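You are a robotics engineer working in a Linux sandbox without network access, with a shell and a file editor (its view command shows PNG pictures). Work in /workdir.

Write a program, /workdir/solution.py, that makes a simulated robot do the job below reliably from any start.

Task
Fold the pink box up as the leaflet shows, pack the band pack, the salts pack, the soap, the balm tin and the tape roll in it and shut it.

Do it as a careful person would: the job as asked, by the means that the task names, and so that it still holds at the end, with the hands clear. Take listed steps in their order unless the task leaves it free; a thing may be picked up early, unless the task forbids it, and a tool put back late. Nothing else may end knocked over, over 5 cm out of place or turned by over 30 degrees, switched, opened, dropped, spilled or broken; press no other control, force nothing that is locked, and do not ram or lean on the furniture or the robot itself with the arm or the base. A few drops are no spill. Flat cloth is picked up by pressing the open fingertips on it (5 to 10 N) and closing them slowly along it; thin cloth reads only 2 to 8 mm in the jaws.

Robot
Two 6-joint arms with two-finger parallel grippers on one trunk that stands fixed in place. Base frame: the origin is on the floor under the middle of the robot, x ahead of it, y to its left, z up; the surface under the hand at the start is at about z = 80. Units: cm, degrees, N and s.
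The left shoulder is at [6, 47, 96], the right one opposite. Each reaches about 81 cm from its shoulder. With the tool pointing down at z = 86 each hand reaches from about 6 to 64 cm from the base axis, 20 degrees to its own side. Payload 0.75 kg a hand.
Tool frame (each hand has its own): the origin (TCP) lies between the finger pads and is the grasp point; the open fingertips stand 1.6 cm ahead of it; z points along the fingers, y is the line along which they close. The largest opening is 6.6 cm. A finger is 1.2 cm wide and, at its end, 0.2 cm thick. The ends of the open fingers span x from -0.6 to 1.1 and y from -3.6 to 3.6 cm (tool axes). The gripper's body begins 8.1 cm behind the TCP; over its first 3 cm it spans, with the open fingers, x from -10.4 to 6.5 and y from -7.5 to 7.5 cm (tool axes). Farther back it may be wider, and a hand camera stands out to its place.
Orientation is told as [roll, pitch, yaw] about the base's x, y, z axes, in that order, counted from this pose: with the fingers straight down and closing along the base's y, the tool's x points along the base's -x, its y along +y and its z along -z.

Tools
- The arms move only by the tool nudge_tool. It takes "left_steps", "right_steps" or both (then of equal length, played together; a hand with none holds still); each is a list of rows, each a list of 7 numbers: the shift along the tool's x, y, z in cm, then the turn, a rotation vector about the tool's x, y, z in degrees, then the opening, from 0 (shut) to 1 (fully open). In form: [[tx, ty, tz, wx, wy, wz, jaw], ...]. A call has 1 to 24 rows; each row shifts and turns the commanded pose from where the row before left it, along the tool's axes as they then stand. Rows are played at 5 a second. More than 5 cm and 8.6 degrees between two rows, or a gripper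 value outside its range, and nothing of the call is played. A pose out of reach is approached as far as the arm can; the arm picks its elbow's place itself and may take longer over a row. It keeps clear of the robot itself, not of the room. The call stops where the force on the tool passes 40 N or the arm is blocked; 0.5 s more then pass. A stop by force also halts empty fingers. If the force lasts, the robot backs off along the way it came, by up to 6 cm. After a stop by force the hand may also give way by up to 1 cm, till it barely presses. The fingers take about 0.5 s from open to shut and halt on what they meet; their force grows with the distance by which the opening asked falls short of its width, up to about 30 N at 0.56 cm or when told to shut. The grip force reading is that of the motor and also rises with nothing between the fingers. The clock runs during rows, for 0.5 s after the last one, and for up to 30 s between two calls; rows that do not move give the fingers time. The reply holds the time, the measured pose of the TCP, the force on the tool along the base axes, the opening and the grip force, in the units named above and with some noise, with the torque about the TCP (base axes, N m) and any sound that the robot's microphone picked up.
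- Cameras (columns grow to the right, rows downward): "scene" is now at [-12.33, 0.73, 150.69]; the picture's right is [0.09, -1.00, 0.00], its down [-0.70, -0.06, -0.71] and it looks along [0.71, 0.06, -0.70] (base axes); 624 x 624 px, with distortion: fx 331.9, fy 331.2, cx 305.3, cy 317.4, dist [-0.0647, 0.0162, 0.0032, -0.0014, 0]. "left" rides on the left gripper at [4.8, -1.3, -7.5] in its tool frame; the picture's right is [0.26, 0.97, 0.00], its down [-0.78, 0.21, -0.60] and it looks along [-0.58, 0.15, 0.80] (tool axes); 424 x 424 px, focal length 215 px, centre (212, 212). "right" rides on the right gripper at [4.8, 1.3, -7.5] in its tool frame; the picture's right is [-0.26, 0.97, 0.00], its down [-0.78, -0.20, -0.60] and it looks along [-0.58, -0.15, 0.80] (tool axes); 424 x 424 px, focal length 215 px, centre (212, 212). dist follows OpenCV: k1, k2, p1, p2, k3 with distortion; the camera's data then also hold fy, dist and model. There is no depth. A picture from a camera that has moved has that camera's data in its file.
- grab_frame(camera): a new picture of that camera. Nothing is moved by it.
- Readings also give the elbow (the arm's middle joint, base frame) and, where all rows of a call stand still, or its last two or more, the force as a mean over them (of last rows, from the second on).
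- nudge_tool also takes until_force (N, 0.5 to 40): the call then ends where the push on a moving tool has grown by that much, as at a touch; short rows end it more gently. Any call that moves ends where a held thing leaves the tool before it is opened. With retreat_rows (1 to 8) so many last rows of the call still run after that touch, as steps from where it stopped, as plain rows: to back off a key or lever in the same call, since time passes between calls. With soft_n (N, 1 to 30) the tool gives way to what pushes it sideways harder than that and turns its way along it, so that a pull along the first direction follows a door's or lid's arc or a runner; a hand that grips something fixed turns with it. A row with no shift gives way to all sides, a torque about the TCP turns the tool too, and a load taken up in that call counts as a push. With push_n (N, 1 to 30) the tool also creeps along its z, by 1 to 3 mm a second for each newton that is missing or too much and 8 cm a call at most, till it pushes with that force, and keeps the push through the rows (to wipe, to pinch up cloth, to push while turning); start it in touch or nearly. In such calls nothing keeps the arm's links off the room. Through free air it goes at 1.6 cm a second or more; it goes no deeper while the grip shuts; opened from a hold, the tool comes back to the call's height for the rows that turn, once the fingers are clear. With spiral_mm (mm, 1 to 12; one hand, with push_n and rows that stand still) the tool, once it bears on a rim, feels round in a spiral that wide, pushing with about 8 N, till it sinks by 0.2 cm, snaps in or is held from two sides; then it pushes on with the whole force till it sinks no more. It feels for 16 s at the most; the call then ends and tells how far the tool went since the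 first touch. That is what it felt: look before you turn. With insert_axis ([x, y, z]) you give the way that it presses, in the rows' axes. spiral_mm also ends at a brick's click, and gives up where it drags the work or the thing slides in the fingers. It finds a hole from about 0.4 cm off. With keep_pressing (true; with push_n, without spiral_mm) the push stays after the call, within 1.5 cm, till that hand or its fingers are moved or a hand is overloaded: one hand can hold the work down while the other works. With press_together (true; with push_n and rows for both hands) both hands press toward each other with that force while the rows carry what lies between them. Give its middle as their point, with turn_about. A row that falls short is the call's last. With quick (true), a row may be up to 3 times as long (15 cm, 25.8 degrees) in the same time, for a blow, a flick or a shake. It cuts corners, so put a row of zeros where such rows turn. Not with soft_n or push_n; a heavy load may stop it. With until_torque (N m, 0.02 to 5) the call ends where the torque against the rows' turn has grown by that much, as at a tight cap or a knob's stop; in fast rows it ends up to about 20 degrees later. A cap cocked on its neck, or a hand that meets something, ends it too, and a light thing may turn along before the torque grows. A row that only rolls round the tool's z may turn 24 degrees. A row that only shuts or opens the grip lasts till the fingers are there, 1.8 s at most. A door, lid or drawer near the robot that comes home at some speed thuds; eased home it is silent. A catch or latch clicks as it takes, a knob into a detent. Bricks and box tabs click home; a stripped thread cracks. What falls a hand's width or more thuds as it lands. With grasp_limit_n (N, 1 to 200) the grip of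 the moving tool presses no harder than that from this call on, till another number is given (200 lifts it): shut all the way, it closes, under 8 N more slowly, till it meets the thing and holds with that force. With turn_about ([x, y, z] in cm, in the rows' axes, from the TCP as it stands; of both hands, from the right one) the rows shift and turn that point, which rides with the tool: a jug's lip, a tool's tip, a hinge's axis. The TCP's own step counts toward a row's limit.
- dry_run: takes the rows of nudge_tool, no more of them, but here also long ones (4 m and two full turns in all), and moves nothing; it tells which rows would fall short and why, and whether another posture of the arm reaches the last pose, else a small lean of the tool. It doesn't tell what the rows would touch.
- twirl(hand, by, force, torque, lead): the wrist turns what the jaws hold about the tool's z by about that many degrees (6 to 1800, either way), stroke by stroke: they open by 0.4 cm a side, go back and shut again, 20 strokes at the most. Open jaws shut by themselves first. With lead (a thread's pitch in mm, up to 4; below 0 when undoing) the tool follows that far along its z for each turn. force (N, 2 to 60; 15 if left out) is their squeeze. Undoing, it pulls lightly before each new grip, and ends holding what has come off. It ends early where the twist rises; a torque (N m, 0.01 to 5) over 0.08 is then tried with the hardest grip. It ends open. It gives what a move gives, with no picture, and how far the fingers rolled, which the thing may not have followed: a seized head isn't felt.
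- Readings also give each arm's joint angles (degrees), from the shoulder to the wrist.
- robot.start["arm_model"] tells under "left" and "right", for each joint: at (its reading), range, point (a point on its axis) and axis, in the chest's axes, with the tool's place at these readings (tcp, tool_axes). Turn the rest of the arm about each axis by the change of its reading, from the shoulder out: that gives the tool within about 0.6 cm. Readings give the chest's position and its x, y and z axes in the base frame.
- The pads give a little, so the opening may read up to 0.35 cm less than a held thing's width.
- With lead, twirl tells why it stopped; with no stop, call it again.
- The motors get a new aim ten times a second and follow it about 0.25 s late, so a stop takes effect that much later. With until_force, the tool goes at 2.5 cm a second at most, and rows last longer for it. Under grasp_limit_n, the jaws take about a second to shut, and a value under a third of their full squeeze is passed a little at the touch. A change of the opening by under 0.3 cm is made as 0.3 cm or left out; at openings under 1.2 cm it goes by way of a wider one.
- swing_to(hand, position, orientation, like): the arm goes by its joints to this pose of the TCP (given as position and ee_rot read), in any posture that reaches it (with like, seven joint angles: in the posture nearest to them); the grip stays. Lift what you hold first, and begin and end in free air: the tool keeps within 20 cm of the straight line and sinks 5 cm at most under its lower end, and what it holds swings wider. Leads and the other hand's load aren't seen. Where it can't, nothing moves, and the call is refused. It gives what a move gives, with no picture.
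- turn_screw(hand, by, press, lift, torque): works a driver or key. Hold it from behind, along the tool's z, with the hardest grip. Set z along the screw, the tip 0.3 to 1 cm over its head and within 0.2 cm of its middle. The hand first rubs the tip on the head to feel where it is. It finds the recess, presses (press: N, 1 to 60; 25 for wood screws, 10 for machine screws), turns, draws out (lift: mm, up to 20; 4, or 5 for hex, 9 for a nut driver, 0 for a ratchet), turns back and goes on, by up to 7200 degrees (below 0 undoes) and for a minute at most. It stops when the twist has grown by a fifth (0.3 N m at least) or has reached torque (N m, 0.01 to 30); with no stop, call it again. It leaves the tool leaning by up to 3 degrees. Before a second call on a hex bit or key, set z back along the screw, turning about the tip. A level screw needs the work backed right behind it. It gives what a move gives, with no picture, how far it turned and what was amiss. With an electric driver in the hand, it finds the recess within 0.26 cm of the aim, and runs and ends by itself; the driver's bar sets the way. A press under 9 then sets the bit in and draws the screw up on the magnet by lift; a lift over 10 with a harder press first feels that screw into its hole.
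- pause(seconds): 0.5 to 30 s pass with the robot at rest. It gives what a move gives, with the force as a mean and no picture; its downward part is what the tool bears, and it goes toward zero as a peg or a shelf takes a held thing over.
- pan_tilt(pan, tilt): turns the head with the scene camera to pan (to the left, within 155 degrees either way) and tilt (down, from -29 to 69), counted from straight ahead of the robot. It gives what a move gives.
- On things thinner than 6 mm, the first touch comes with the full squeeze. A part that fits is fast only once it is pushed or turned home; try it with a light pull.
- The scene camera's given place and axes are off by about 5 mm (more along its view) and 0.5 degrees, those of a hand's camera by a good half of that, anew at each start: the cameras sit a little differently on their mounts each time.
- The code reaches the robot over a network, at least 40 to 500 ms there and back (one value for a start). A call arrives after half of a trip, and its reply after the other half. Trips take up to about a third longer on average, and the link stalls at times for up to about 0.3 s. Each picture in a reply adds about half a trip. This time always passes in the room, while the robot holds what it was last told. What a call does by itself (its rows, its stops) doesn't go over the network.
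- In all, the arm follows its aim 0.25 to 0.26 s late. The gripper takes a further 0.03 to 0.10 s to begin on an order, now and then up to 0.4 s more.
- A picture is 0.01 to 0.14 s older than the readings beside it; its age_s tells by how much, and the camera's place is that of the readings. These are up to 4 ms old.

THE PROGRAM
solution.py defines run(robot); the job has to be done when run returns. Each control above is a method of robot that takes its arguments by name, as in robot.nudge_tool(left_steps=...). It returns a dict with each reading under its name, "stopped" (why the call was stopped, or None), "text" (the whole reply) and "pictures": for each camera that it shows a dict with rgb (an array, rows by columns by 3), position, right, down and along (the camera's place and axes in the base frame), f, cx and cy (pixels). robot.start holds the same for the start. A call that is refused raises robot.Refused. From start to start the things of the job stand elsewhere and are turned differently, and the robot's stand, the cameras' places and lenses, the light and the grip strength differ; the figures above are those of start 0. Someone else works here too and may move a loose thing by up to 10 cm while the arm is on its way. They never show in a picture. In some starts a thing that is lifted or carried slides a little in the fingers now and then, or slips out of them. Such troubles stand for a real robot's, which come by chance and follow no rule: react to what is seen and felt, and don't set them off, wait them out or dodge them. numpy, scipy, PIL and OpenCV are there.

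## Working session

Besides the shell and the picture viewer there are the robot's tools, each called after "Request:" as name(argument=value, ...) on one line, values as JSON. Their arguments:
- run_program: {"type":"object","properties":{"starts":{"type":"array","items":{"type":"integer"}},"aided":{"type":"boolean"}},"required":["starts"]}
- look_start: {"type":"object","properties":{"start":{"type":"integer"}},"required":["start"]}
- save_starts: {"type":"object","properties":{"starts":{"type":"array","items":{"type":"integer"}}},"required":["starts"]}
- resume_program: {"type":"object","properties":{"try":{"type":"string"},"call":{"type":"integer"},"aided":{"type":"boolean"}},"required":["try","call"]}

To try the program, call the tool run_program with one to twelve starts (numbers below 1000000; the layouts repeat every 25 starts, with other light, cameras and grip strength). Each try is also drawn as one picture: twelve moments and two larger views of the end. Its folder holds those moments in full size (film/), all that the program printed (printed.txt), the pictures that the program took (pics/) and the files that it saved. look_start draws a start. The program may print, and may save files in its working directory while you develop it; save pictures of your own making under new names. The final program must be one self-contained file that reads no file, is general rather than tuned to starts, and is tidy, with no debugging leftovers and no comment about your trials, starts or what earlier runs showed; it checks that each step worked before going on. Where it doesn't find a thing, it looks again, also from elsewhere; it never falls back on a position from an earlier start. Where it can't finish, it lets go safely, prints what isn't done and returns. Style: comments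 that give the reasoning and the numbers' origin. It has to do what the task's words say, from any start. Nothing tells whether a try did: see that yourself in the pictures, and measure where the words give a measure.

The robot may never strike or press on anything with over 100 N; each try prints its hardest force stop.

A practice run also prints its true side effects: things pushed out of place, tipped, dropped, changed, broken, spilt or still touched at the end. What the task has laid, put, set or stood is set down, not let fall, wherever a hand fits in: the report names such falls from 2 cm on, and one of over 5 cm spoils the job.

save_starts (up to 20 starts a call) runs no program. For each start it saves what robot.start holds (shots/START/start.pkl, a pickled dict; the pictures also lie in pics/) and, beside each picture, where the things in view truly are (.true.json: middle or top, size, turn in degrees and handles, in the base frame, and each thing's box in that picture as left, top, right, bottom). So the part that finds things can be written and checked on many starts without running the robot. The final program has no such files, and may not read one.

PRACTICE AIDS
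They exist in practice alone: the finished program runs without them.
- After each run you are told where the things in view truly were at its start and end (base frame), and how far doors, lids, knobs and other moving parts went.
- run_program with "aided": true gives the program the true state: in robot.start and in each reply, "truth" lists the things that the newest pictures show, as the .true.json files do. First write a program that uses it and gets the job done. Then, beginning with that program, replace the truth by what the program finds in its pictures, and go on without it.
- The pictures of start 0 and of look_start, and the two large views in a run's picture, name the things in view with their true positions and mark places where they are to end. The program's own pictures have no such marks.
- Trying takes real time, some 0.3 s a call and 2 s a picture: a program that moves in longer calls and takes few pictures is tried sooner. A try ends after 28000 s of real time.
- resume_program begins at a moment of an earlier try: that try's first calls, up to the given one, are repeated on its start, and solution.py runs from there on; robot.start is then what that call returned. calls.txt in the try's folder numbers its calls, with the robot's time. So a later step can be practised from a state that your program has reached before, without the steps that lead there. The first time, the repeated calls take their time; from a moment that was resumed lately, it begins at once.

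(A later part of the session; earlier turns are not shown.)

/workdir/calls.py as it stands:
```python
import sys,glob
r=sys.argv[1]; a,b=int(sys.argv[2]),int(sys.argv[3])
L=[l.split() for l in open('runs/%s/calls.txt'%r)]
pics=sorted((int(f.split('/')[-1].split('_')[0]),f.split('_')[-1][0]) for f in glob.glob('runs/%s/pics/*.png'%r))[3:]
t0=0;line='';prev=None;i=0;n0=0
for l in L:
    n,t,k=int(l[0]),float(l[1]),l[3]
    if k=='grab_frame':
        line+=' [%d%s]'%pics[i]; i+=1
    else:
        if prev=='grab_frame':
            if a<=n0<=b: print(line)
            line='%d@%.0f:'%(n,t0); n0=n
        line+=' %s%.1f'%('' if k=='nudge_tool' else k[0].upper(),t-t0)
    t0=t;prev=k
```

```bash
cd /workdir && sed -n 116,346p src/50_job.py
```

```text
    def stroke(self, section, length, start, end, inset, hold, knack):
        """One pinch of a panel between its edge and the card inside its crease.

        knack holds what the strokes before it have taught: how many have slipped off the
        flat panel, how much harder than usual to press, and how hard to pinch (N).
        """
        arm = self.left
        # Pictures don't tell a few degrees from none; taking the panel for flat does no harm.
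        flat = start < 13
        start, (tilt, inward) = (0.0, DIPS[knack["slips"] % len(DIPS)]) if flat else (start, (1.0, 0.0))
        # Joint friction adds to the push as the arm stretches, and takes from it as it draws in.
        drawing = section.out @ unit((section.origin - arm.chain.shoulder) * vec(1, 1, 0))
        steady = 13 + 2 * drawing + min(0.0, knack["harder"]) / 2
        firm = 19.5 + 4 * drawing + knack["harder"] if flat else steady + 2
        inset = min(inset, OPEN - 0.55 - length * cos(start) - CARD / 2 * sin(start), 1.5 if flat else OPEN)
        steps = stroke_path(length, inset, start, end, tilt, 44 if flat else 53)
        section.origin -= section.out * inward
        # The outer finger comes down well outside the panel, and then moves in.
        wide = min(1.2, max(0.0, inset - 0.6)) if start > 35 else 2.0
        arm.move(section.pose(wide - inset, 6.5, tilt, OPEN), section.pose(wide - inset, 1.6, tilt, OPEN),
                 section.pose(-inset, 1.1, tilt, OPEN))
        arm.settle(0.12 if start < 20 else 0.25, 2, free=start < 20)
        done = arm.move(*ramp(arm.goal, section.pinning(inset, tilt, OPEN, PRESS), 3))
        # The touch tells the card's height better than the camera: 3 mm make some 15 N.
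        higher = np.clip(arm.pose().tip[2] - arm.goal.tip[2], -0.4, 0.4) * Z
        section.origin += higher
        arm.goal = arm.goal.but(higher)
        spare = 0.0
        if done and not steps[0][3]:
            # The jaws close till the outer finger has the edge, and tell where it lies.
            pinned, squeeze = arm.goal.but(press=steady + 4), OPEN - steps[0][2] + 1.4
            done = arm.move(pinned, pinned.but(squeeze=squeeze), rest=4, grasp_limit_n=12)
            for _ in range(2):
                if done and flat and arm.width > steps[0][2] + 0.25:
                    tilt += 0.7     # the outer fingertip has stuck on the bench, short of the edge
                    done = arm.move(section.pinning(inset, tilt, OPEN, pinned.press, squeeze), rest=3)
            now = arm.pose()
            if done and flat and now.gap < steps[0][2] - 0.6:
                # Dragging on the bench, the outer fingertip has drawn the inner one onto the crease. That goes back.
                self.trace("reseat %.2f" % (now.gap - steps[0][2]))
                shift = (now.tip - arm.goal.tip) @ section.out - (steps[0][2] - now.gap) / 2 - 0.1
                pinned = arm.goal.but(shift * section.out, gap=steps[0][2], squeeze=0.0)
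                done = arm.move(pinned, rest=2) and arm.move(pinned.but(squeeze=1.4), rest=4)
                now = arm.pose()
            spare = now.gap - steps[0][2]
            self.trace("pinch tilt %.1f spare %.2f dz %.2f" % (tilt, spare, section.origin[2] - TABLE))
            section.origin += section.out * ((now.tip - section.origin) @ section.out - now.gap / 2 + inset)
            if done:
                arm.goal = section.pinning(inset, tilt, now.gap, pinned.press, 1.0)
            if flat and spare < -0.8:
                # The outer fingertip went over the card.
                knack["slips"] += 1
                steps = []
            elif start > 20 and spare < -1.0:
                # The edge slides on the finger already, and the panel has risen.
                start = math.degrees(math.acos(cos(start) + (spare + 0.3) / length))
                steps, spare = stroke_path(length, inset, start, end, tilt, 53, True), 0.0
        if done and steps:
            # While the edge is locked on the finger the jaws keep their force; once it slides,
            # they have to close in step with the arm.
            path = [section.pinning(inset, t, gap + (0 if sliding else spare), np.interp(t, (22, 40), (firm, steady)),
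                                    0.1 if sliding else 0.7 if angle - t > 28 else 1.2)
                    for angle, t, gap, sliding in steps]
            # A fresh crease is at its stiffest just before it yields, at about 15 degrees.
            rows = [pose for a, b, step in zip(path, path[1:], steps) for pose in ramp(a, b, 1 + (step[0] < 25))]
            if flat and knack["pinch"] < 11:
                done, rows = arm.move(*rows[:3], speed=6.5, grasp_limit_n=11), rows[3:]
            pinch = min(knack["pinch"], 11 if flat else 8) if start < 25 else 11
            pinch = pinch if flat or start > 40 else min(pinch, knack["light"])
            done = done and arm.move(*rows, speed=6.5, grasp_limit_n=pinch)
            if done and hold:
                arm.wait(hold)
            self.trace("stroke %.0f>%.0f press %.0f/%.0f" % (start, steps[-1][0], firm, steady))
            # The panel is eased back to rest while the blank is still held, or it would jump.
            lost = done and arm.width < path[-1].gap - 1.0
            reached = np.argmin([np.linalg.norm(pose.tip - arm.goal.tip) for pose in path])
            back = [section.pinning(inset, t, min(OPEN, gap + 0.4), 4) for angle, t, gap, _ in steps[reached::-1]
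                    if angle > spring_back(steps[reached][0]) - 7 and not lost]
            slack = arm.goal.but(press=4)
            arm.move(slack, *(ramp(slack, back[1], 3) + back[2:] if len(back) > 1 else []), speed=7)
            if lost and flat:
                knack.update(slips=knack["slips"] + 1, harder=min(3, knack["harder"] + 1), pinch=knack["pinch"] + 0.5)
        knack["harder"] -= 3 * (not done and knack["harder"] > -8)
        # Jaws that open while tilted would drive the lower finger into the bench: lift first.
        lifted = arm.goal.but(0.8 * Z, gap=arm.width, press=0.0, squeeze=0.0)
        arm.move(*ramp(arm.goal.but(gap=arm.width, squeeze=0.0), lifted, 2),
                 lifted.but(1.5 * Z, gap=min(OPEN, arm.width + 1.5)), section.pose(-inset, 7.5, 0, OPEN))

    def fold(self, name, least, end, hold=3.0):
        """Fold a panel till it stays at least so far up, bending it to end for that.

        The card keeps about 0.55 of a fold, and 0.6 of one that is held for some seconds.
        """
        arm = self.left
        crease, hinges, beyond = name, [name], 0.0
        length = PANELS[name].length
        inset = length + 0.2
        if name == "inner":         # the two creases of the wall's top act as one between them
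            crease, hinges, beyond, length, inset = "top", ["top", "inner"], 0.33, 5.1, 4.0
        elif name == "front":       # the bent top of the wall serves as its edge
            length, inset = 5.1, 2.0
        elif name.startswith("wing"):       # farther in, the outer fingertip may slip over the edge
            inset = length - 0.35
        grasp, station = self.grasp_for(crease, range(-3, 58, 10)), self.box
        # Close to the flap, too few edges show to aim by.
        lookout = (-8, 15) if name == "flap" else (-2, 7.5)
        knack, near_misses = dict(slips=0, harder=1.0, pinch=11.0, light=11.0), 0
        if name == "inner":
            # The crease that yields first takes the whole bend. It has to be the one next to
            # the front wall, and a hard pinch would buckle the other.
            knack.update(pinch=4.5, light=4.5)
        for attempt in range(16):
            if name == "flap" or attempt == 0:
                arm.travel(self.across(crease, *grasp, beyond).pose(*lookout, 0, OPEN), CLEAR)
            self.look(arm, self.at_stake(crease))
            angle = max(0.0, sum(self.box.angle[h] for h in hinges))
            # More strokes add next to nothing once two have gone the whole way.
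            if angle >= least or angle >= least - 4 and near_misses >= 1:
                return
            near_misses += angle >= least - 6
            self.check_still_at(station)
            self.stroke(self.across(crease, *grasp, beyond), length, angle, end, inset,
                        hold if angle > 22 else 0, knack)
        raise Trouble("the %s panel would not fold" % name)

    def fold_ear(self, name, least):
        """One fingertip pins the floor in the corner and the other swings the ear round it."""
        arm = self.left
        sx, sy = (1 if name[-1] == "+" else -1), (1 if name.startswith("back") else -1)

        def path():
            along, inward = self.box.R @ vec(0, -sy, 0), self.box.R @ vec(-sx, 0, 0)
            # The pinning finger also backs the side wall: were that to lean in, the ear
            # would dig into the floor. The finger widens by 2.3 cm toward the camera,
            # which faces the robot, so at the far wall it stands closer and leans.
            side = 1 if np.cross(-along, Z) @ (self.box.R @ X) < 0 else -1
            a, b, lean = (3.4, 1.2, 7.0 * sy) if sx > 0 else (3.4, 1.7, 0.0)
            swing = ((55, 6.5), (32, 6.5), (10, 6.5), (-10, 6.1), (-28, 5.3), (-44, 4.2),
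                     (-56, 3.0), (-62, 1.7), (-64, 0.4))
            if self.box.angle[name] > 62:
                # To go farther, the ear has to pass the pin, and ends at the finger's back.
                a, b, lean = 3.6, 5.8, 0.0
                swing = ((16, 6.5), (24, 5.1), (38, 3.9), (56, 3.1), (74, 2.8), (84, 2.7))
            pin = self.box.at(sx * HALF_X, sy * EAR_Y) + a * along + b * inward
            return [Section(pin, -cos(t) * along - sin(t) * inward, side, lean).pinning(0, 3, gap, 14)
                    for t, gap in swing]

        station = self.box
        for _ in range(5):
            arm.travel(path()[0].but(7 * Z, press=0), TABLE + 7)
            self.look(arm, self.at_stake(name))
            self.check_still_at(station)
            if self.box.angle[name] >= least:
                return
            poses = path()
            arm.move(poses[0].but(6 * Z, press=0), poses[0].but(0.8 * Z, press=0))
            done = arm.move(*ramp(arm.goal, poses[0], 2), *poses[1:], speed=6, rest=10, grasp_limit_n=9)
            self.trace("ear")
            if done:
                arm.move(*[p.but(press=4) for p in poses[-2:-5:-1]])
            arm.move(arm.goal.but(0.6 * Z, press=0), arm.goal.but(7 * Z, press=0))
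            arm.grip(OPEN)
        raise Trouble("the %s would not fold" % name)

    def raise_front(self):
        """Raise the front wall and lay its inner wall over the ears.

        The wall springs back, so the right hand holds it up, with the inner wall half
        over, till the left hand has come from pinning the floor and squeezes it home.
        """
        right = self.right

        def vee(wall, gap, up, off, press=0.0):
            """The lower fingertip is on the wall's outer face, so far up it."""
            lower = vec(0, CARD / 2) + up * heading(wall) + (CARD / 2 + off) * heading(wall - 90)
            return self.at_front(-8.5, side).pose(*(lower - gap * heading(tilt)), tilt, gap, press)

        side = -1
        for tilt in (-42, -46, -50, -54):       # a flatter hand reaches farther
            if right.ease([vee(45, OPEN, 3.8, 0), vee(90, 2, 3.8, 0)]) > 4:
                break
        self.pin_floor(-5.5, 3.5)       # in line with the push, or the box would swing round the pin
        wall = min(self.box.angle["front"] + 1, 60)
        if not right.sights:
            # The first sight is taken from where the whole box shows.
            facing = self.box.R @ turn(Z, 70) @ turn(Y, -15) @ DOWN
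            right.travel(right.in_reach(Pose(self.box.at(-7, -16, 11), facing, OPEN), 2), TABLE + 11)
            self.look(right)
        right.travel(vee(wall, OPEN, 9.5, 2.6), TABLE + 8)
        self.look(right)
        right.move(vee(wall, 3.7, 6.5, 1.2))
        right.settle(0.2, 3)
        # The upper fingertip keeps the inner wall well above the ears: on them, it would drag them along.
        push = [vee(wall, 3.7, 4.7, 1.1), vee(wall, 3.7, 4.2, 0.5)] + [vee(a, 3.7, 4.2, 0) for a in np.linspace(wall, 90, 6)]
        beyond = 0.0
        for _ in range(4):
            done = right.move(*push, speed=4, rest=2)
            # The inner wall lies about level, however far the front wall has come.
            wall = self.likeliest_front([dict(front=a, top=level - a, inner=0) for a in range(51, 97, 2)
                                         for level in (160, 170, 180)])["front"]
            self.trace("wall up %d" % wall, right)
            if wall > 86 or not done:
                break
            # The hand bends under the push, by up to a centimetre that its readings don't show.
            beyond += min(0.6, 3.5 * cos(wall))
            push = [vee(90, 3.7, 4.2, -beyond)]
        if wall < 76 or right.width > right.goal.gap + 0.7:
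            raise Trouble("the front wall would not come up")
        for up, press in ((3.7, 0), (3.0, 3), (2.3, 3)):
            right.move(vee(90, 2.8, up, 0.1 - beyond + 0.4 * (not done), press), speed=2, rest=2)
        self.trace("half over", right)

    def pin_floor(self, x, y):
        arm = self.left
        arm.travel(Pose(self.box.at(x, y, 8), self.box.R @ DOWN, 3.0), CLEAR)
        for press in (PRESS + 3, PRESS, PRESS - 3):
            self.look(arm, self.at_stake("front"))
            pin = Pose(self.box.at(x, y, CARD), self.box.R @ DOWN, 3.0, press)
            arm.move(pin.but(0.8 * Z, press=0))
            arm.settle(0.15, 2)
            if arm.move(*ramp(arm.goal, pin, 3)):
                return
            arm.move(pin.but(8 * Z, press=0))
        raise Trouble("the floor could not be pinned")

    def likeliest_front(self, guesses):
        """Which of some angles the front wall's creases are at, seen with the head alone."""
        scene, wall = self.view(), moved_by(["front"])
        self.box = fit([scene], self.box, slide=2, spin=4, reach=(10, 6, 3, 2, 2), only=~wall)
        return max(guesses, key=lambda angles: likeness([scene], self.box.copy(**angles), wall))
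```

```bash
cd /workdir && sed -n 404,520p src/50_job.py; cat src/58_main.py; cat src/x29.py src/x30.py src/dev_job.py src/dbg.py
```

```text
            raise Trouble("the front wall has sprung back")

    def roll_front(self):
        if self.box.angle["inner"] < 60:
            if self.box.angle["front"] < 30:
                self.fold("front", 38, 88)
            self.raise_front()
            self.roll_inner()
        self.click_tabs()
        self.box.angle.update(LOCKED)
        self.locked = True

    def at_front(self, x, side=1):
        return Section(self.box.at(x, FRONT_Y), self.box.R @ -Y, side)

    def click_tabs(self):
        """Press the double wall's top down, which drives the tabs through their slots."""
        arm = self.left
        for attempt in range(3):
            if attempt:
                # The tabs stand on the floor beside the slots: squeeze the wall's foot again.
                foot = self.at_front(6 if attempt == 2 else -6).pose(-0.8, 1.0, 0, 1.0)
                wide = foot.but(self.box.R @ Y * 0.8, gap=5.5)
                arm.travel(wide, TABLE + 8)
                arm.move(foot.but(squeeze=1.0), foot.but(-0.4 * Z, squeeze=1.0), speed=2, rest=8, grasp_limit_n=200)
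                self.trace("tab")
                arm.move(foot.but(gap=4.0), rest=2)
                arm.move(arm.goal.but(7 * Z), arm.goal.but(7 * Z, gap=OPEN))

            def on_top(z, press=0.0):
                return Pose(self.box.at(0, FRONT_Y + 0.4, WALL + CARD + z), self.box.R @ turn(Z, 90) @ DOWN, OPEN, press)

            arm.travel(on_top(4), TABLE + 8)
            self.look(arm, {"front": (30, 95)})
            if self.box.angle["front"] < 80:
                self.box.angle.update(top=85, inner=15)
                break
            arm.move(on_top(0.7))
            arm.settle(0.15, 2)
            arm.move(*ramp(arm.goal, on_top(0, PRESS), 4), rest=10)
            self.trace("top pressed")
            arm.move(*ramp(arm.goal, on_top(0.7), 2), on_top(4))
            if self.left.clicks + self.right.clicks:
                return
        raise Trouble("the front wall did not lock")

    def drag(self, x, y, yaw):
        """Slide the blank, with both fingertips pressed on its floor."""
        arm = self.left
        arm.travel(Pose(self.box.at(0, 0, 7), self.box.R @ DOWN, OPEN), TABLE + 7)
        self.look(arm)
        start = Pose(self.box.at(0, 0, CARD), self.box.R @ DOWN, OPEN, 8)
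        arm.move(start.but(0.8 * Z, press=0))
        arm.move(*ramp(arm.goal, start, 2), start.but(tip=vec(x, y, TABLE + CARD), R=turn(Z, yaw) @ DOWN), speed=5)
        self.trace("dragged")
        arm.move(arm.goal.but(7 * Z, press=0))
        self.box = self.box.moved(x, y, yaw)
        self.look(arm)

    def place(self, x, y, yaw):
        """Move the box by its near side wall."""
        arm = self.left
        goal = Box(x, y, yaw)

        def holding(box, side):
            return Section(box.at(-HALF_X, 0), box.R @ -X, side).pose(0, 2.8, 0, 0)

        side = max((1, -1), key=lambda s: arm.ease([holding(b, s) for b in (self.box, goal)]))
        arm.travel(holding(self.box, side).but(5 * Z, gap=OPEN), CLEAR)
        self.look(arm, {} if self.locked else {"side-": (50, 105)})
        start, end = holding(self.box, side), holding(goal, side)
        lean = self.box.R @ -X * 3.8 * cos(self.box.angle["side-"])
        arm.move(start.but(lean + 3.5 * Z, gap=5), start.but(lean, gap=5))
        arm.move(start, speed=4, rest=4, grasp_limit_n=14)
        # Lifted a little, the box rubs on the bench with its own weight only.
        arm.move(start.but(0.6 * Z), end.but(0.6 * Z), end, speed=6)
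        arm.settle(0.3, 1, free=False)
        lean = goal.R @ -X * 3.8 * cos(self.box.angle["side-"])
        arm.move(end.but(lean, gap=5), speed=4)
        arm.move(end.but(lean + 5 * Z, gap=5), end.but(5 * Z, gap=OPEN))
        self.note_box(self.box.moved(x, y, yaw))
        self.look(arm, {} if self.locked else {"side-": (50, 105)})

    def straighten(self, name):
        """Push a side wall upright, with the floor pinned: its crease's friction keeps it there."""
        if self.box.angle[name] > 86:
            return
        arm = self.left
        side = self.grasp_for(name, [3])[0]
        arm.travel(self.across(name, side).pose(-2.8, 8, 0, OPEN), CLEAR)
        self.look(arm, self.at_stake(name))
        section = self.across(name, side)
        arm.move(section.pose(-2.8, 1.1, 4, OPEN))
        arm.move(*ramp(arm.goal, section.pinning(2.8, 4, OPEN, 9), 2), section.pinning(2.8, 4, 2.6, 9), speed=3,
                 rest=5, grasp_limit_n=6)
        self.trace("straight")
        arm.move(section.pinning(2.8, 4, 5.0, 4), section.pose(-2.8, 1.1, 4, OPEN), section.pose(-2.8, 8, 0, OPEN))
        self.look(arm, self.at_stake(name))

    # ------------------------------------------------------------ the whole job

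    def let_go(self):
        """Set down what the hands carry, open them and draw them clear."""
        for arm in (self.right, self.left):
            try:
                if any(good.handled and good.p is None and self.holds(arm, good) for good in self.goods):
                    arm.move(arm.goal.but(Z * (TABLE + 1.2 - arm.goal.tip[2])), speed=5, until_force=20)
                if arm.goal.tip[2] < TABLE + 22:
                    slack = arm.goal.but(0.5 * Z, gap=min(OPEN, arm.width + 1.5), press=0.0, squeeze=0.0)
                    arm.move(slack, speed=3, rest=2)
                    arm.move(slack.but(-7 * slack.R[:, 2]), speed=6)
                arm.grip(OPEN)
                if arm is self.right:
                    arm.travel(PARKED, TABLE + 14)
            except (Trouble, self.robot.Refused) as trouble:
                print("Letting go: %s." % trouble)

    def bring(self, x, y):
        """Set the box square at a place, unless it is there. That also rights its near side."""
        for attempt in range(2):
            off = max(abs(self.box.p[0] - x) / 1.2, abs(self.box.p[1] - y) / 1.5, abs(self.box.yaw) / 4)
            if off > 1 or attempt == 0 and self.box.angle["side-"] < 84 and not self.locked:
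                self.place(x, y, 0)

    def first_side(self, x, y):
        """The near side goes first, as it makes a handle to move the blank by."""
        tilts = range(-3, 58, 10)
        section = self.across("side-", *self.grasp_for("side-", tilts))
        # The strokes shove the blank some 3 cm away from the robot.
        if self.left.ease([section.pinning(4.5, t, 6, 0) for t in tilts]) < 0 or self.box.p[0] < x - 3:
            self.drag(x, y, self.box.yaw)
        self.fold("side-", 86, 150, 10)

    def fold_ears(self, end):
        """Ears on a side that leans in would be pushed aside by the front wall, so the side is checked first."""
        if self.box.angle["front ear" + end] < 25 and self.box.angle["side" + end] < 81:
            self.fold("side" + end, 84, 150, 10)
        for ear in ("front ear", "back ear"):
            self.fold_ear(ear + end, 62)

    def steps(self, x, y):
        """The job in the leaflet's order: what is to be done, where the box has to be, and how.

        Far panels are in reach only with the box at x = 39.5. Near ones have to lie on the
        bench, which is sure to reach as near as the blank did. The box is kept to the left
        while its front wall lies flat by the tray, and then comes within the right arm's reach.
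        """
        far, near, left, right = 39.5, np.clip(x, 39.5, 44.5), max(22, y + 1.5), max(22, y - 9.5)
        return [
            ("fold up the near side", None, lambda: self.first_side(near, left)),
            ("fold up the far side", (far, left), lambda: self.fold("side+", 86, 150, 10)),
            ("fold in the far ears", (far, left), lambda: self.fold_ears("+")),
            ("fold in the near ears", (near, left), lambda: self.fold_ears("-")),
            ("crease the front wall's top", (far, left), lambda: self.fold("inner", 68, 160)),
            ("fold up the front wall", (far, left), lambda: (self.fold("front", 38, 88), self.straighten("side+"))),
            ("roll the front wall over", (far, right), self.roll_front),
            ("square the far back ear", (far, right), lambda: self.fold_ear("back ear+", 86)),
            ("fold up the far wing", (far, right), lambda: self.fold("wing+", 93, 172, 8)),
            ("fold up the flap", (far, right), lambda: self.fold("flap", 66, 125, 3)),
            ("square the near back ear", (46.5, right), lambda: self.fold_ear("back ear-", 86)),
            ("fold up the near wing", (46.5, right), lambda: self.fold("wing-", 93, 172, 8)),
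            ("pack the goods", (far + 0.5, right), lambda: self.pack_all(far + 0.5, right)),
            ("shut the lid", None, self.shut)]

    def persist(self, what, place, action):
        """Do a step, and begin it anew if it goes wrong."""
        for _ in range(7):
            try:
                if place:
                    self.bring(*place)
                action()
                return True
            except (Trouble, self.robot.Refused) as trouble:
                print("Trying to %s: %s." % (what, trouble))
                self.let_go()
        return False
def script(J):
    J.load(); steps = J.steps(*J.home)
    J.bring(*steps[6][1]); J.raise_front(); J.save('raised'); J.roll_inner(); J.click_tabs(); print('LOCKED')
def script(J):
    st = pickle.load(open('/workdir/runs/109_start513/state_wing-.pkl', 'rb'))
    vars(J).update(st['extra']); J.box = Box(40.7, 23.1, 0.4); J.box.angle = st['box'][2]; J.robot.n = 698
    for a, (d, g, reply) in zip((J.left, J.right), st['arms']):
        vars(a).update(d); a.body.at = d['body_at']; a.halt(J.robot.start); a.goal.gap = a.width
    for g in J.goods[:3]: g.p, g.yaw, g.handled, g.set_down = J.box.at(*g.slot, CARD), 180.0, True, True
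    tin, tape = J.goods[3:]
    tin.handled = True; tin.trail = list(np.linspace(vec(45.44, -9.53, 80.28), J.box.at(*tin.slot, 9), 12)); tape.p = vec(37.46, -9.06, 80.19)
    J.handover = vec(36.7, 9.9, TABLE)
    J.let_go()
    print(J.persist(*J.steps(*J.home)[12])); J.snap()
class Counted:
    def __init__(s, robot, n=0): s._r = robot; s.n = n; s.start = robot.start; s.Refused = robot.Refused; s.last = robot.start
    def __getattr__(s, k):
        f = getattr(s._r, k)
        def g(**kw):
            r = f(**kw); s.n += 1; s.last = r
            if r.get('stopped'): print('   STOP', s.n, r['stopped'][:110])
            for l in r['text'].split('\n'):
                if re.search('click|thud|sound|heard|crack|microphone', l) and not l.startswith('truth'): print('   SOUND', s.n, l[:150])
            if 'out of reach' in r['text']: print('   REACH', s.n)
            return r
        return g
def packpic(p): return dict(p, rgb=cv2.imencode('.png', p['rgb'])[1])
import sys
KEEP = ('adrift', 'sights', 'stand', 'clicks', 'command', 'q_command', 'learnt', 'twist', 'offset', 'mount', 'q', 'finger_scores')
class Dev(Job):
    def __init__(s, robot):
        super().__init__(Counted(robot)); s.ims = []; s.log = []; s.moves = []; s.verbose = False
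        for a in (s.left, s.right):
            def mv(*p, _a=a, _m=a.move, **k):
                q0, was = _a.q, _a.adrift
                r = _m(*p, **k)
                s.moves.append(dict(arm=_a.name, n=s.robot.n, by=sys._getframe(1).f_code.co_name, qc=_a.q_command, q=_a.q, q0=q0, want=_a.solve(_a.goal, _a.q)[0], learnt=_a.learnt.copy(), band=_a.band(_a.q), press=_a.goal.press, k=k, ok=r, adrift=was or _a.adrift, err=_a.pose().tip - _a.goal.tip, F=_a.reply[_a.name + '_force']))
                if s.verbose: s.trace('mv%d P%.0f lead%s' % (s.robot.n, _a.goal.press, np.degrees(_a.q_command - _a.q).round(1)), _a)
                return r
            a.move = mv
            def fc(_a=a, _f=a.find_command):
                _f(); print('   sync', _a.name[0])
            a.find_command = fc
    def save(s, label):
        st = dict(n=s.robot.n, extra={k: getattr(s, k) for k in ('home', 'head', 'locked', 'handover') if hasattr(s, k)}, goods=[(g.p, g.yaw) for g in getattr(s, 'goods', [])], box=(s.box.p, s.box.R, s.box.angle), arms=[(dict({k: getattr(a, k) for k in KEEP}, body_at=a.body.at), vars(a.goal), a.reply['text'] and {k: v for k, v in a.reply.items() if k != 'pictures'}) for a in (s.left, s.right)])
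        pickle.dump(st, open('state_%s.pkl' % label, 'wb')); print('== saved', label, 'call', s.robot.n, 't', s.left.reply['time_s'])
    def load(s):
        import glob
        def far(f):
            try:
                r = max((a[2] for a in pickle.load(open(f, 'rb'))['arms']), key=lambda r: r['time_s'])
                return abs(r['time_s'] - s.robot.start['time_s']) / 20 + sum(np.abs(np.subtract(r[k], s.robot.start[k])).sum() for k in ('left_position', 'right_position'))
            except Exception: return 1e9
        f = min(glob.glob('/workdir/runs/*/state_*.pkl'), key=far); st = pickle.load(open(f, 'rb')); print('loaded', f, far(f))
        vars(s).update(st.get('extra', {})); s.robot.n = st['n']; s.box = Box(0, 0, 0); s.box.p, s.box.R, s.box.angle = st['box']
        for a, (d, g, reply) in zip((s.left, s.right), st['arms']):
            a.take(reply); vars(a).update(d); a.goal = Pose(**g); a.body.at = d.get('body_at', a.body.at)
        label = f.split('state_')[1][:-4]
        if label == 'packed':
            s.goods = make_goods()
            for g in s.goods: g.p = s.box.at(*g.slot, CARD)
        return label
    def view(s, arm=None):
        v = super().view(arm); r = s.robot.last
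        v.raw = r['pictures'][arm.name if arm else 'scene']; v.tr = true_angles(r); v.tb = true_box(r)
        v.cal = (arm.pose().R @ arm.read_R.T, v.pivot - arm.read_p, arm.mount) if arm else s.head
        if arm and s.handover is not None: s.ims.append(draw(v, None, 1.0, str(s.robot.n)))
        return v
    def looked(s, arm, scene, close, box, hinges, good):
        tr, tb = dict(scene.tr, **close.tr), scene.tb or close.tb
        s.log.append(dict(n=s.robot.n, pic=packpic(close.raw), scene=packpic(scene.raw), known=tr, reply={k: x for k, x in arm.reply.items() if k != 'pictures'}, arm=arm.name, cal=close.cal, head=scene.cal, spreads=(scene.spread, close.spread), p=s.box.p, R=s.box.R, before=dict(s.box.angle), tb=tb, hinges=hinges))
        print('look' if good else 'BADLOOK', s.robot.n, arm.name[0], 's%d/%d h%d/%d' % (scene.found, scene.shown, close.found, close.shown), 'box', box.p[:2].round(1), '%.1f' % box.yaw, '(%s)' % (tb and (box.p[:2] - tb[0][:2]).round(1)),
              ' '.join('%s=%.0f' % (h, box.angle[h]) for h in list(hinges)[::-1 if len(hinges) > 1 and 'back ear' not in list(hinges)[-1] or len(hinges) == 2 else 1]), '| ERR' * bool(tr), brief({h: box.angle[h] - a for h, a in tr.items()}, 6))
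        s.ims.append(draw(close, box, 1.0, str(s.robot.n)))
    drops = None
    def carry(s, arm, good, pose):
        if s.drops is None:
            s.rng = np.random.default_rng(int(s.box.p[0] * 1e4)); s.drops = list(s.rng.choice([g.name for g in s.goods], globals().get('DROPS', 0), replace=False))
        if good.name in s.drops and (arm is s.left or s.rng.random() < .3):
            s.drops.remove(good.name); good.p, good.set_down = None, False
            up, to = (p.but(Z * (TABLE + 7.5 - p.tip[2])) for p in (arm.goal, pose))
            f = s.rng.uniform(0.1, 0.9)
            if arm is s.left and s.rng.random() < .55: f = np.clip((s.box.at(0, FRONT_Y)[1] - 2 + s.rng.uniform(-2.5, 2.5) - up.tip[1]) / (to.tip[1] - up.tip[1]), 0, .9)
            mid = up.toward(to, f); step = unit(to.tip - up.tip) * 2.0
            arm.move(up, mid, mid.but(step, gap=OPEN), mid.but(2 * step, gap=OPEN), speed=18)
            raise Trouble('TEST DROP %s at %s' % (good.name, ((mid.tip - s.box.p) @ s.box.R).round(1)))
        return super().carry(arm, good, pose)
    def snap(s, cam='scene'):
        r = s.robot.grab_frame(camera=cam); pic = r['pictures'][cam]; im = pic['rgb'][..., ::-1].copy()
        if cam == 'scene':
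            u = np.clip(View(pic).project(s.box.at(0, 4, 3)).astype(int), 106, 624 - 106)
            im = cv2.resize(im[u[1] - 106:u[1] + 106, u[0] - 106:u[0] + 106], None, fx=2, fy=2, interpolation=cv2.INTER_CUBIC)
        s.ims.append(im); print('snap', true_box(r), brief(true_angles(r)))
    def trace(s, text, arm=None):
        arm = arm or s.left; r = arm.reply; p, g = arm.pose(), arm.goal
        print('  ', text, 'err', (s.box.R.T @ (p.tip - g.tip)).round(1), 'w%.1f/%.1f' % (arm.width, g.gap), 'gf', r[arm.name + '_finger_force'], 'F', np.round(r[arm.name + '_force']).astype(int), (true_box(r) or [[0]])[0][:2], brief({k: v for k, v in true_angles(r).items() if abs(v - s.box.angle[k]) > 2}, 0))
        if text.startswith(('over', 'tucked', 'wall up', '240')) and (r['stopped'] or np.linalg.norm(p.tip - g.tip) > 1.3): s.snap(); s.snap('left'); s.snap('right'); cv2.imwrite('jam_%d.png' % s.robot.n, np.hstack(s.ims[-3:]))
        if text == '240' and arm.width > g.gap + 0.25: s.snap(); s.snap('left'); s.snap('right'); cv2.imwrite('jam_%d.png' % s.robot.n, np.hstack(s.ims[-3:]))
    def end(s, n=4):
        ims = s.ims[-12:]
        while len(ims) % n: ims.append(ims[0] * 0)
        if ims: cv2.imwrite('sheet.png', np.vstack([np.hstack(ims[i:i + n]) for i in range(0, len(ims), n)]))
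        pickle.dump(s.log, open('log.pkl', 'wb')); pickle.dump(s.moves, open('moves.pkl', 'wb'))
        print(' ' * 2500)
def run(robot):
    J = Dev(robot)
    try: script(J)
    except Exception:
        import traceback; print(traceback.format_exc()[-900:])
    finally: J.end()
import pickle, time
np.set_printoptions(precision=2, suppress=True, linewidth=220)
def draw(view, box, k=1.5, text=''):
    im = cv2.resize(view.rgb[..., ::-1].copy(), None, fx=k, fy=k, interpolation=cv2.INTER_CUBIC)
    if box is not None:
        e = Edges(view, box)
        if len(e.uv):
            v, known = e.response(np.array([-1., 0, 1]))
            for uv, c, val, kn in zip(e.uv, e.crease, v.max(1), known[:, 1]):
                col = (128, 128, 128) if not kn else (0, 0, 255) if val < .3 else (255, 100, 0) if c else (0, 200, 0)
                cv2.circle(im, tuple(int(round(x * 8)) for x in (uv + .5) * k - .5), 12, col, -1, cv2.LINE_AA, 3)
    for i, t in enumerate(text.split('\n')):
        cv2.putText(im, t, (3, 14 + 15 * i), 0, .45, (0, 0, 0), 3); cv2.putText(im, t, (3, 14 + 15 * i), 0, .45, (0, 255, 255), 1)
    return im
TRUE = {'left side': 'side-', 'right side': 'side+', 'left front ear': 'front ear-', 'right front ear': 'front ear+', 'left back ear': 'back ear-', 'right back ear': 'back ear+',
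        'front wall': 'front', 'wall top': 'top', 'inner wall': 'inner', 'back wall': 'back', 'lid': 'lid', 'lid flap': 'flap', 'left lid wing': 'wing-', 'right lid wing': 'wing+'}
def true_angles(reply):
    return {TRUE[d['name'][9:]]: d['now'] for d in reply.get('truth', []) if d['name'][9:] in TRUE and d['name'].startswith('pink box')}
def true_box(reply):
    for d in reply.get('truth', []):
        if d['name'] == 'pink box': return d['centre'], d['yaw'], d['tilt']
def brief(a, least=1.5): return ' '.join('%s=%.0f' % (k.replace(' ear', 'E'), v) for k, v in a.items() if abs(v) >= least)
```

```bash
cd /workdir && python3 calls.py 118_start534 380 420 2>&1 | cut -c1-260; ls runs/118_start534; sed -n 388,394p runs/118_start534/calls.txt | cut -c1-700
```

```text
calls.txt
film
film.png
pics
printed.txt
solution.py
388 706.2 s nudge_tool
389 707.5 s nudge_tool
390 709.0 s nudge_tool
391 711.1 s nudge_tool
392 713.2 s nudge_tool
393 716.3 s pause
394 719.3 s pause
```

```bash
cd /workdir && cat src/10_arm.py
```

```text
# ---------------------------------------------------------------- the arms

HAND = 21.7                     # cm from the wrist to the fingertips
MOVING = [0, 1, 3, 4, 5, 6]     # the third of the seven listed joints is rigid
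STIFFNESS = 100 * vec(140, 280, 240, 30, 50, 20)     # N cm a radian, from pressing on the bench


class Chain:
    """Kinematics of one arm, from robot.start["arm_model"]."""

    def __init__(self, model, chest):
        self.at = np.radians(np.array(model["at"])[MOVING])
        self.range = np.radians(np.array(model["range"])[MOVING])
        self.point = np.array(model["point"])[MOVING] + chest
        self.axis = np.array([unit(model["axis"][j]) for j in MOVING])
        self.tcp = np.array(model["tcp"]) + chest
        self.R = orthonormal(np.array(model["tool_axes"]).T)
        self.shoulder, elbow, wrist = self.point[[1, 2, 4]]
        self.length = np.linalg.norm(elbow - self.shoulder) + np.linalg.norm(wrist - elbow)
        self.wrist = (wrist - self.tcp) @ self.R        # in tool axes

    def forward(self, q):
        """TCP, tool axes, joint axes and joint places at the joint angles q."""
        R, t = np.eye(3), np.zeros(3)
        axes, points = [], []
        for a, p, d in zip(self.axis, self.point, q - self.at):
            axes.append(R @ a)
            points.append(R @ p + t)
            step = rot(a * d)
            R, t = R @ step, R @ (p - step @ p) + t
        return R @ self.tcp + t, R @ self.R, np.array(axes), np.array(points)

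    def inverse(self, p, R, q):
        """Joint angles near q for a pose, and by how much they miss it (cm)."""
        q = q.copy()
        for _ in range(40):
            p1, R1, axes, points = self.forward(q)
            # A turn counts with the 20 cm from the wrist to the TCP.
            miss = np.r_[p - p1, 20 * rotvec(R @ R1.T)]
            if np.abs(miss).max() < 2e-3:
                break
            J = np.vstack([np.cross(axes, p1 - points).T, 20 * axes.T])
            d = np.linalg.solve(J.T @ J + 0.3 * np.eye(6), J.T @ miss)
            q = np.clip(q + d * min(1, 0.4 / (np.abs(d).max() + 1e-12)), *self.range.T)
        return q, float(np.linalg.norm(miss))


class Pose:
    """The place of the point midway between the fingertips, the tool's axes, the opening (cm).

    press (N) is the push down on the bench; squeeze (cm) is how far the opening that is
    asked for falls short of the true one.
    """

    def __init__(self, tip, R, gap, press=0.0, squeeze=0.0):
        self.tip, self.R, self.gap = np.array(tip, float), R, gap
        self.press, self.squeeze = press, squeeze

    def but(self, shift=0.0, **changes):
        other = Pose(**dict(vars(self), **changes))
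        other.tip += shift
        return other

    def turned(self, pivot, axis, degrees):
        T = turn(axis, degrees)
        return self.but(tip=pivot + T @ (self.tip - pivot), R=T @ self.R)

    def toward(self, other, f):
        blend = {k: (1 - f) * v + f * getattr(other, k) for k, v in vars(self).items()}
        return Pose(**dict(blend, R=rot(f * rotvec(other.R @ self.R.T)) @ self.R))


class Arm:
    """One arm, driven in true coordinates.

    Two things stand between a command and the fingertips. Each joint trails its
    command by a dead band, which is learnt from the readings and added ahead of time.
    And each joint's reading is off by a steady angle, which the hand camera measures.
    """

    def __init__(self, robot, name):
        self.robot, self.name, self.other = robot, name, None
        start = robot.start
        # The arm as the robot reckons it, and as it truly is.
        self.chain, self.body = (Chain(start["arm_model"][name], np.array(start["chest position"])) for _ in "12")
        self.clicks = 0
        self.take(start)
        self.command = self.chain.forward(self.q)[:2]
        self.q_command = self.q.copy()
        self.learnt = np.zeros((2, 6))
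        self.adrift = True              # the robot's own command is not known exactly
        self.sights, self.stand = [], np.zeros(3)
        self.twist, self.offset = np.eye(3), np.zeros(3)    # the last sight, beyond what the joints explain
        self.mount = np.zeros(3)        # the camera's true place less its given one, tool axes
        self.finger_scores = {-1: 0.0, 1: 0.0}
        self.goal = self.pose()

    def take(self, reply):
        self.reply = reply
        self.clicks += " ".join(re.findall(r"heard: (.*)", reply["text"])).count("click")
        self.read_p = np.array(reply[self.name + "_position"], float)
        self.read_R = Rotation.from_euler(
            "xyz", reply[self.name + "_ee_rot"], degrees=True).as_matrix() @ DOWN
        self.width = reply[self.name + "_grip_width"]
        rough = np.radians(np.array(reply[self.name + "_joint angles"])[MOVING])
        self.q = self.chain.inverse(self.read_p, self.read_R, rough)[0]

    def pose(self, q=None):
        """Where the hand truly is, or would be at the readings q."""
        p, R = self.body.forward(self.q if q is None else q)[:2]
        return Pose(p + self.offset + self.twist @ R @ TIP, self.twist @ R, self.width)

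    def sight(self, p, R):
        """Take in where the TCP has been seen, and fit the joints' errors to all sights so far.

        A sight is good to about 0.3 cm and 0.4 degrees. Sights err alike, so that many
        count as ten. The last three unknowns are a shift of the whole arm.
        """
        p1, R1, axes, points = self.body.forward(self.q)
        J = np.block([[np.cross(axes, p1 - points).T, np.eye(3)], [axes.T, np.zeros((3, 3))]])
        miss = np.r_[p - p1, rotvec(R @ R1.T)] + J[:, :6] @ (self.chain.at - self.body.at)
        self.sights.append(np.c_[J, miss] / np.repeat([0.3, math.radians(0.4)], 3)[:, None])
        rows = np.vstack(self.sights) * min(1, 10 / len(self.sights)) ** 0.5
        usual = np.r_[np.radians([0.8, 0.3, 0.4, 2.5, 1.3, 3.0]), 0.5, 0.5, 0.5]
        errors = np.linalg.solve(rows[:, :9].T @ rows[:, :9] + np.diag(usual ** -2), rows[:, :9].T @ rows[:, 9])
        self.body.at, self.stand = self.chain.at - errors[:6], errors[6:]
        p1, R1 = self.body.forward(self.q)[:2]
        self.twist, self.offset = R @ R1.T, p - p1

    def solve(self, pose, q):
        return self.body.inverse(pose.tip - pose.R @ TIP - self.offset, self.twist.T @ pose.R, q)

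    def load(self, pose, q):
        """Lead of the command over each joint that makes the pose's push."""
        tcp, R, axes, points = self.chain.forward(q)
        return -pose.press * np.cross(axes, tcp + R @ TIP - points)[:, 2] / STIFFNESS

    def band(self, q):
        """Lead of the command over each joint as it moves down (row 0) or up (row 1).

        Measured in slow steps. The shoulder's friction grows with the arm's reach.
        """
        wrist = self.chain.forward(q)[3][4]
        reach = np.linalg.norm((wrist - self.chain.shoulder)[:2])
        lift = max(0.5, 1.15 + 0.06 * (reach - 38))
        return self.learnt + np.radians([[-0.2, -lift, -0.55, -0.25, -0.3, -0.3],
                                         [0.25, 1.15, 0.45, 0.35, 0.35, 0.3]])

    def plan(self, poses, speed):
        """Rows that lead through the poses; a row takes 0.2 s and speed is in cm/s."""
        path, last = [], self.goal
        for pose in poses:
            # A turn moves the wrist, 20 cm behind the tips, about 0.35 cm a degree.
            angle = math.degrees(np.linalg.norm(rotvec(pose.R @ last.R.T)))
            way = np.linalg.norm(pose.tip - last.tip)
            n = max(1, math.ceil(max(way, 0.2 * angle) / (0.2 * speed) - 0.01),
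                    math.ceil(angle / 6.5), math.ceil(way / 3))
            path += [last.toward(pose, (i + 1) / n) for i in range(n)]
            last = pose
        rows, states = [], []
        # An arm that presses is bent out of the pose, and must not try to get back to it.
        q = self.solve(self.goal, self.q)[0] if self.goal.press else self.q
        p0, R0 = self.command
        lead = self.q_command - q - self.load(self.goal, q)
        rising, turned = self.goal.press > 0 > lead[1], q[1]
        for pose in path:
            q1, miss = self.solve(self.in_reach(pose, 0.15), q)
            if miss > 0.5:
                raise Trouble("a pose is out of the %s arm's reach" % self.name)
            band = self.band(q1)
            moves = np.abs(q1 - q) > math.radians(0.05)
            lead = np.where(moves, np.where(q1 > q, band[1], band[0]), np.clip(lead, *band))
            if not -math.radians(0.25) < q1[1] - turned < math.radians(0.05):
                rising, turned = q1[1] < turned, q1[1]
            if pose.press > 0:
                # A shoulder at rest would swallow the push, and a rising one, given its
                # whole lead, would lift the fingertip off: both err toward pressing harder.
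                lead[1] = band[0, 1] * max(0.25, 1 - pose.press / 13) if rising else band[1, 1]
            q_command = q1 + lead + self.load(pose, q1)
            q = np.where(moves, q1, q)
            p1, R1 = self.chain.forward(q_command)[:2]
            spin = rotvec(R0.T @ R1)
            n = max(math.ceil(np.linalg.norm(p1 - p0) / 4.9),
                    math.ceil(math.degrees(np.linalg.norm(spin)) / 8.5), 1)
            for i in range(n):
                Ri = R0 @ rot(spin * i / n)
                rows.append([float(v) for v in (*(Ri.T @ (p1 - p0) / n), *np.degrees(spin / n),
                                                min(1.0, max(0.0, (pose.gap - pose.squeeze) / OPEN)))])
                states.append((q_command, pose))
            p0, R0 = p1, R1
        return rows, states

    def posture(self, pose):
        """Joint angles for a pose, with the elbow up and the wrist bent down."""
        q = np.radians([30.0, 25, 95, 0, 55, 30])
        wrist = pose.tip - HAND * pose.R[:, 2]
        pointing = rotvec(Rotation.align_vectors(pose.R[:, 2], -Z)[0].as_matrix())
        for f in (0.0, 0.35, 0.7, 1.0):
            R = rot(f * pointing) @ DOWN
            q = self.solve(Pose(wrist + HAND * R[:, 2], R, 0), q)[0]
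        _, R, axes, _ = self.body.forward(q)
        q[5] = math.radians(wrap(math.degrees(q[5] + rotvec(self.twist.T @ pose.R @ R.T) @ axes[5])))
        return self.solve(pose, q)

    def ease(self, poses, elbow=22):
        """Degrees left to the nearest awkward posture along a path; below 0 it is no good.

        Awkward are a joint's stop, an elbow near straight (it then reads 11) and a wrist
        near straight, where the forearm and the hand would have to spin against each other.
        """
        q, miss = self.posture(poses[0])
        least = math.inf
        for pose in poses:
            q, miss = self.solve(pose, q)
            if miss > 0.1:
                return -90 - miss
            a, (low, high) = np.degrees(q), np.degrees(self.chain.range.T)
            least = min(least, (a - low).min() - 6, (high - a).min() - 6, a[2] - elbow, abs(a[4]) - 14)
        return least

    def in_reach(self, pose, margin):
        """The pose, drawn toward the shoulder by up to 4 cm if the arm is too short for it."""
        wrist = (pose.tip - pose.R @ TIP - self.offset + self.twist.T @ pose.R @ self.chain.wrist
                 - self.chain.shoulder)
        out = np.linalg.norm(wrist[:2])
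        short = out - math.sqrt((self.chain.length - margin) ** 2 - wrist[2] ** 2)
        return pose.but(-np.clip(short, 0, 4) / out * wrist * vec(1, 1, 0))

    def travel(self, pose, over, speed=22.0, carrying=False):
        """Go to a pose through free air, with the fingertips at the height over or higher."""
        start = self.goal.but(press=0.0, squeeze=0.0)
        up, down = (self.in_reach(p.but(Z * (over - p.tip[2])), 0.6) if over > p.tip[2] + 0.2 else p
                    for p in (start, pose))
        path = [] if up is start else [up]
        # Friction acts alike both ways: a lead that does not must be an error of the command.
        self.adrift |= np.abs(self.learnt.mean(0)).max() > math.radians(0.65)
        self.learnt = 0.8 * self.learnt         # part of what was learnt holds in one posture only
        if self.adrift and self.move(up, speed=speed, carrying=carrying):
            self.find_command()
            path = []
        q0, (q1, miss) = self.solve(up, self.q)[0], self.posture(down)
        if miss > 0.1:
            raise Trouble("a pose is out of the %s arm's reach" % self.name)
        # The joints are blended, so that the hand rolls the way its stops allow.
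        n = 1 + int(np.abs(q1 - q0).max() / math.radians(20))
        for f in np.arange(1, n) / n:
            path.append(self.in_reach(up.toward(down, f).but(R=self.pose(q0 + f * (q1 - q0)).R), 0.6))
        path += [down] if down is pose else [down, pose]
        if not self.move(*path, speed=speed, carrying=carrying):
            raise Trouble("the %s arm was stopped on its way" % self.name)

    def find_command(self):
        """After a stop, the robot's command lies somewhere within the dead bands.

        Each joint is turned to and fro, which lifts the hand by about 2 cm. What it
        trails by both ways, beyond its band, is the error of the command as reckoned here.
        """
        goal, errors = self.goal, []
        there = vec(1.2, -3.5, 2.2, 1.6, 1.8, 1.6)
        lifted = self.pose(self.solve(goal, self.q)[0] + np.radians(there))
        self.adrift, self.learnt = False, self.learnt - self.learnt.mean(0)
        for pose, way in ((goal.but(tip=lifted.tip, R=lifted.R), there), (goal, -there)):
            if not self.move(pose, speed=8):
                return
            band = self.band(self.q)
            errors.append(self.q_command - self.q - np.where(way > 0, band[1], band[0]))
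        self.q_command = self.q_command - np.mean(errors, axis=0)
        self.command = self.chain.forward(self.q_command)[:2]

    def move(self, *poses, speed=12.0, rest=0, carrying=False, **options):
        """Go through the poses; rest adds so many rows that stand still.

        Returns whether it got through. The robot also stops when a grip goes slack,
        which matters only while it is carrying something.
        """
        rows, states = self.plan(poses, speed)
        rows += [[0.0] * 6 + rows[-1][6:]] * rest
        states += states[-1:] * rest
        for i in range(0, len(rows), 24):
            self.take(self.robot.nudge_tool(**{self.name + "_steps": rows[i:i + 24]}, **options))
            self.q_command, self.goal = states[min(i + 24, len(rows)) - 1]
            self.command = self.chain.forward(self.q_command)[:2]
            stopped = self.reply["stopped"]
            if stopped or "out of reach" in self.reply["text"]:
                self.fell_short()
                slack = re.search(r"row (\d+).*left the tool", stopped or "")
                if carrying or not slack:
                    return False
                left_over = [pose for _, pose in states[i + int(slack.group(1)) - 1:]]
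                return self.move(*left_over, speed=speed, **options)
        return True

    def fell_short(self):
        self.halt(self.reply)
        if self.reply["stopped"]:
            # A stop halts both arms, so the other one has to take up its push again.
            holding = self.other.goal
            self.other.halt(self.reply)
            if holding.press:
                self.other.move(*ramp(self.other.goal, holding, 2))

    def halt(self, reply):
        """The robot has dropped its command and holds where it is."""
        self.take(reply)
        self.q_command, self.adrift = self.q.copy(), True
        self.command = self.chain.forward(self.q)[:2]
        self.goal = self.pose().but(gap=self.goal.gap)

    def settle(self, within=0.08, tries=4, free=True):
        """Close in on the goal, and learn the dead bands on the way.

        A hand that may not be free would take a touch for friction, so it learns nothing for good.
        """
        known = self.learnt.copy()
        for _ in range(tries):
            now = self.pose()
            angle = np.linalg.norm(rotvec(self.goal.R @ now.R.T))
            if np.linalg.norm(now.tip - self.goal.tip) + 3 * angle < within + 0.02:
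                break
            before = self.q
            wanted = self.solve(self.goal, before)[0] - before
            self.move(self.goal)
            band, lead = self.band(self.q), self.q_command - self.q
            for j in np.flatnonzero(np.abs(wanted) > math.radians(0.05)):
                side = int(wanted[j] > 0)
                self.learnt[side, j] += 0.7 * np.clip(lead[j] - band[side, j], -0.01, 0.01)
        if not free:
            self.learnt = known
        # Friction does not explain a hand that stays this far off.
        self.adrift |= np.linalg.norm(self.pose().tip - self.goal.tip) > 1.0

    def wait(self, seconds):
        self.take(self.robot.pause(seconds=seconds))
        if self.reply["stopped"]:
            self.fell_short()

    def grip(self, gap, **options):
        return self.move(self.goal.but(gap=gap), **options)
```

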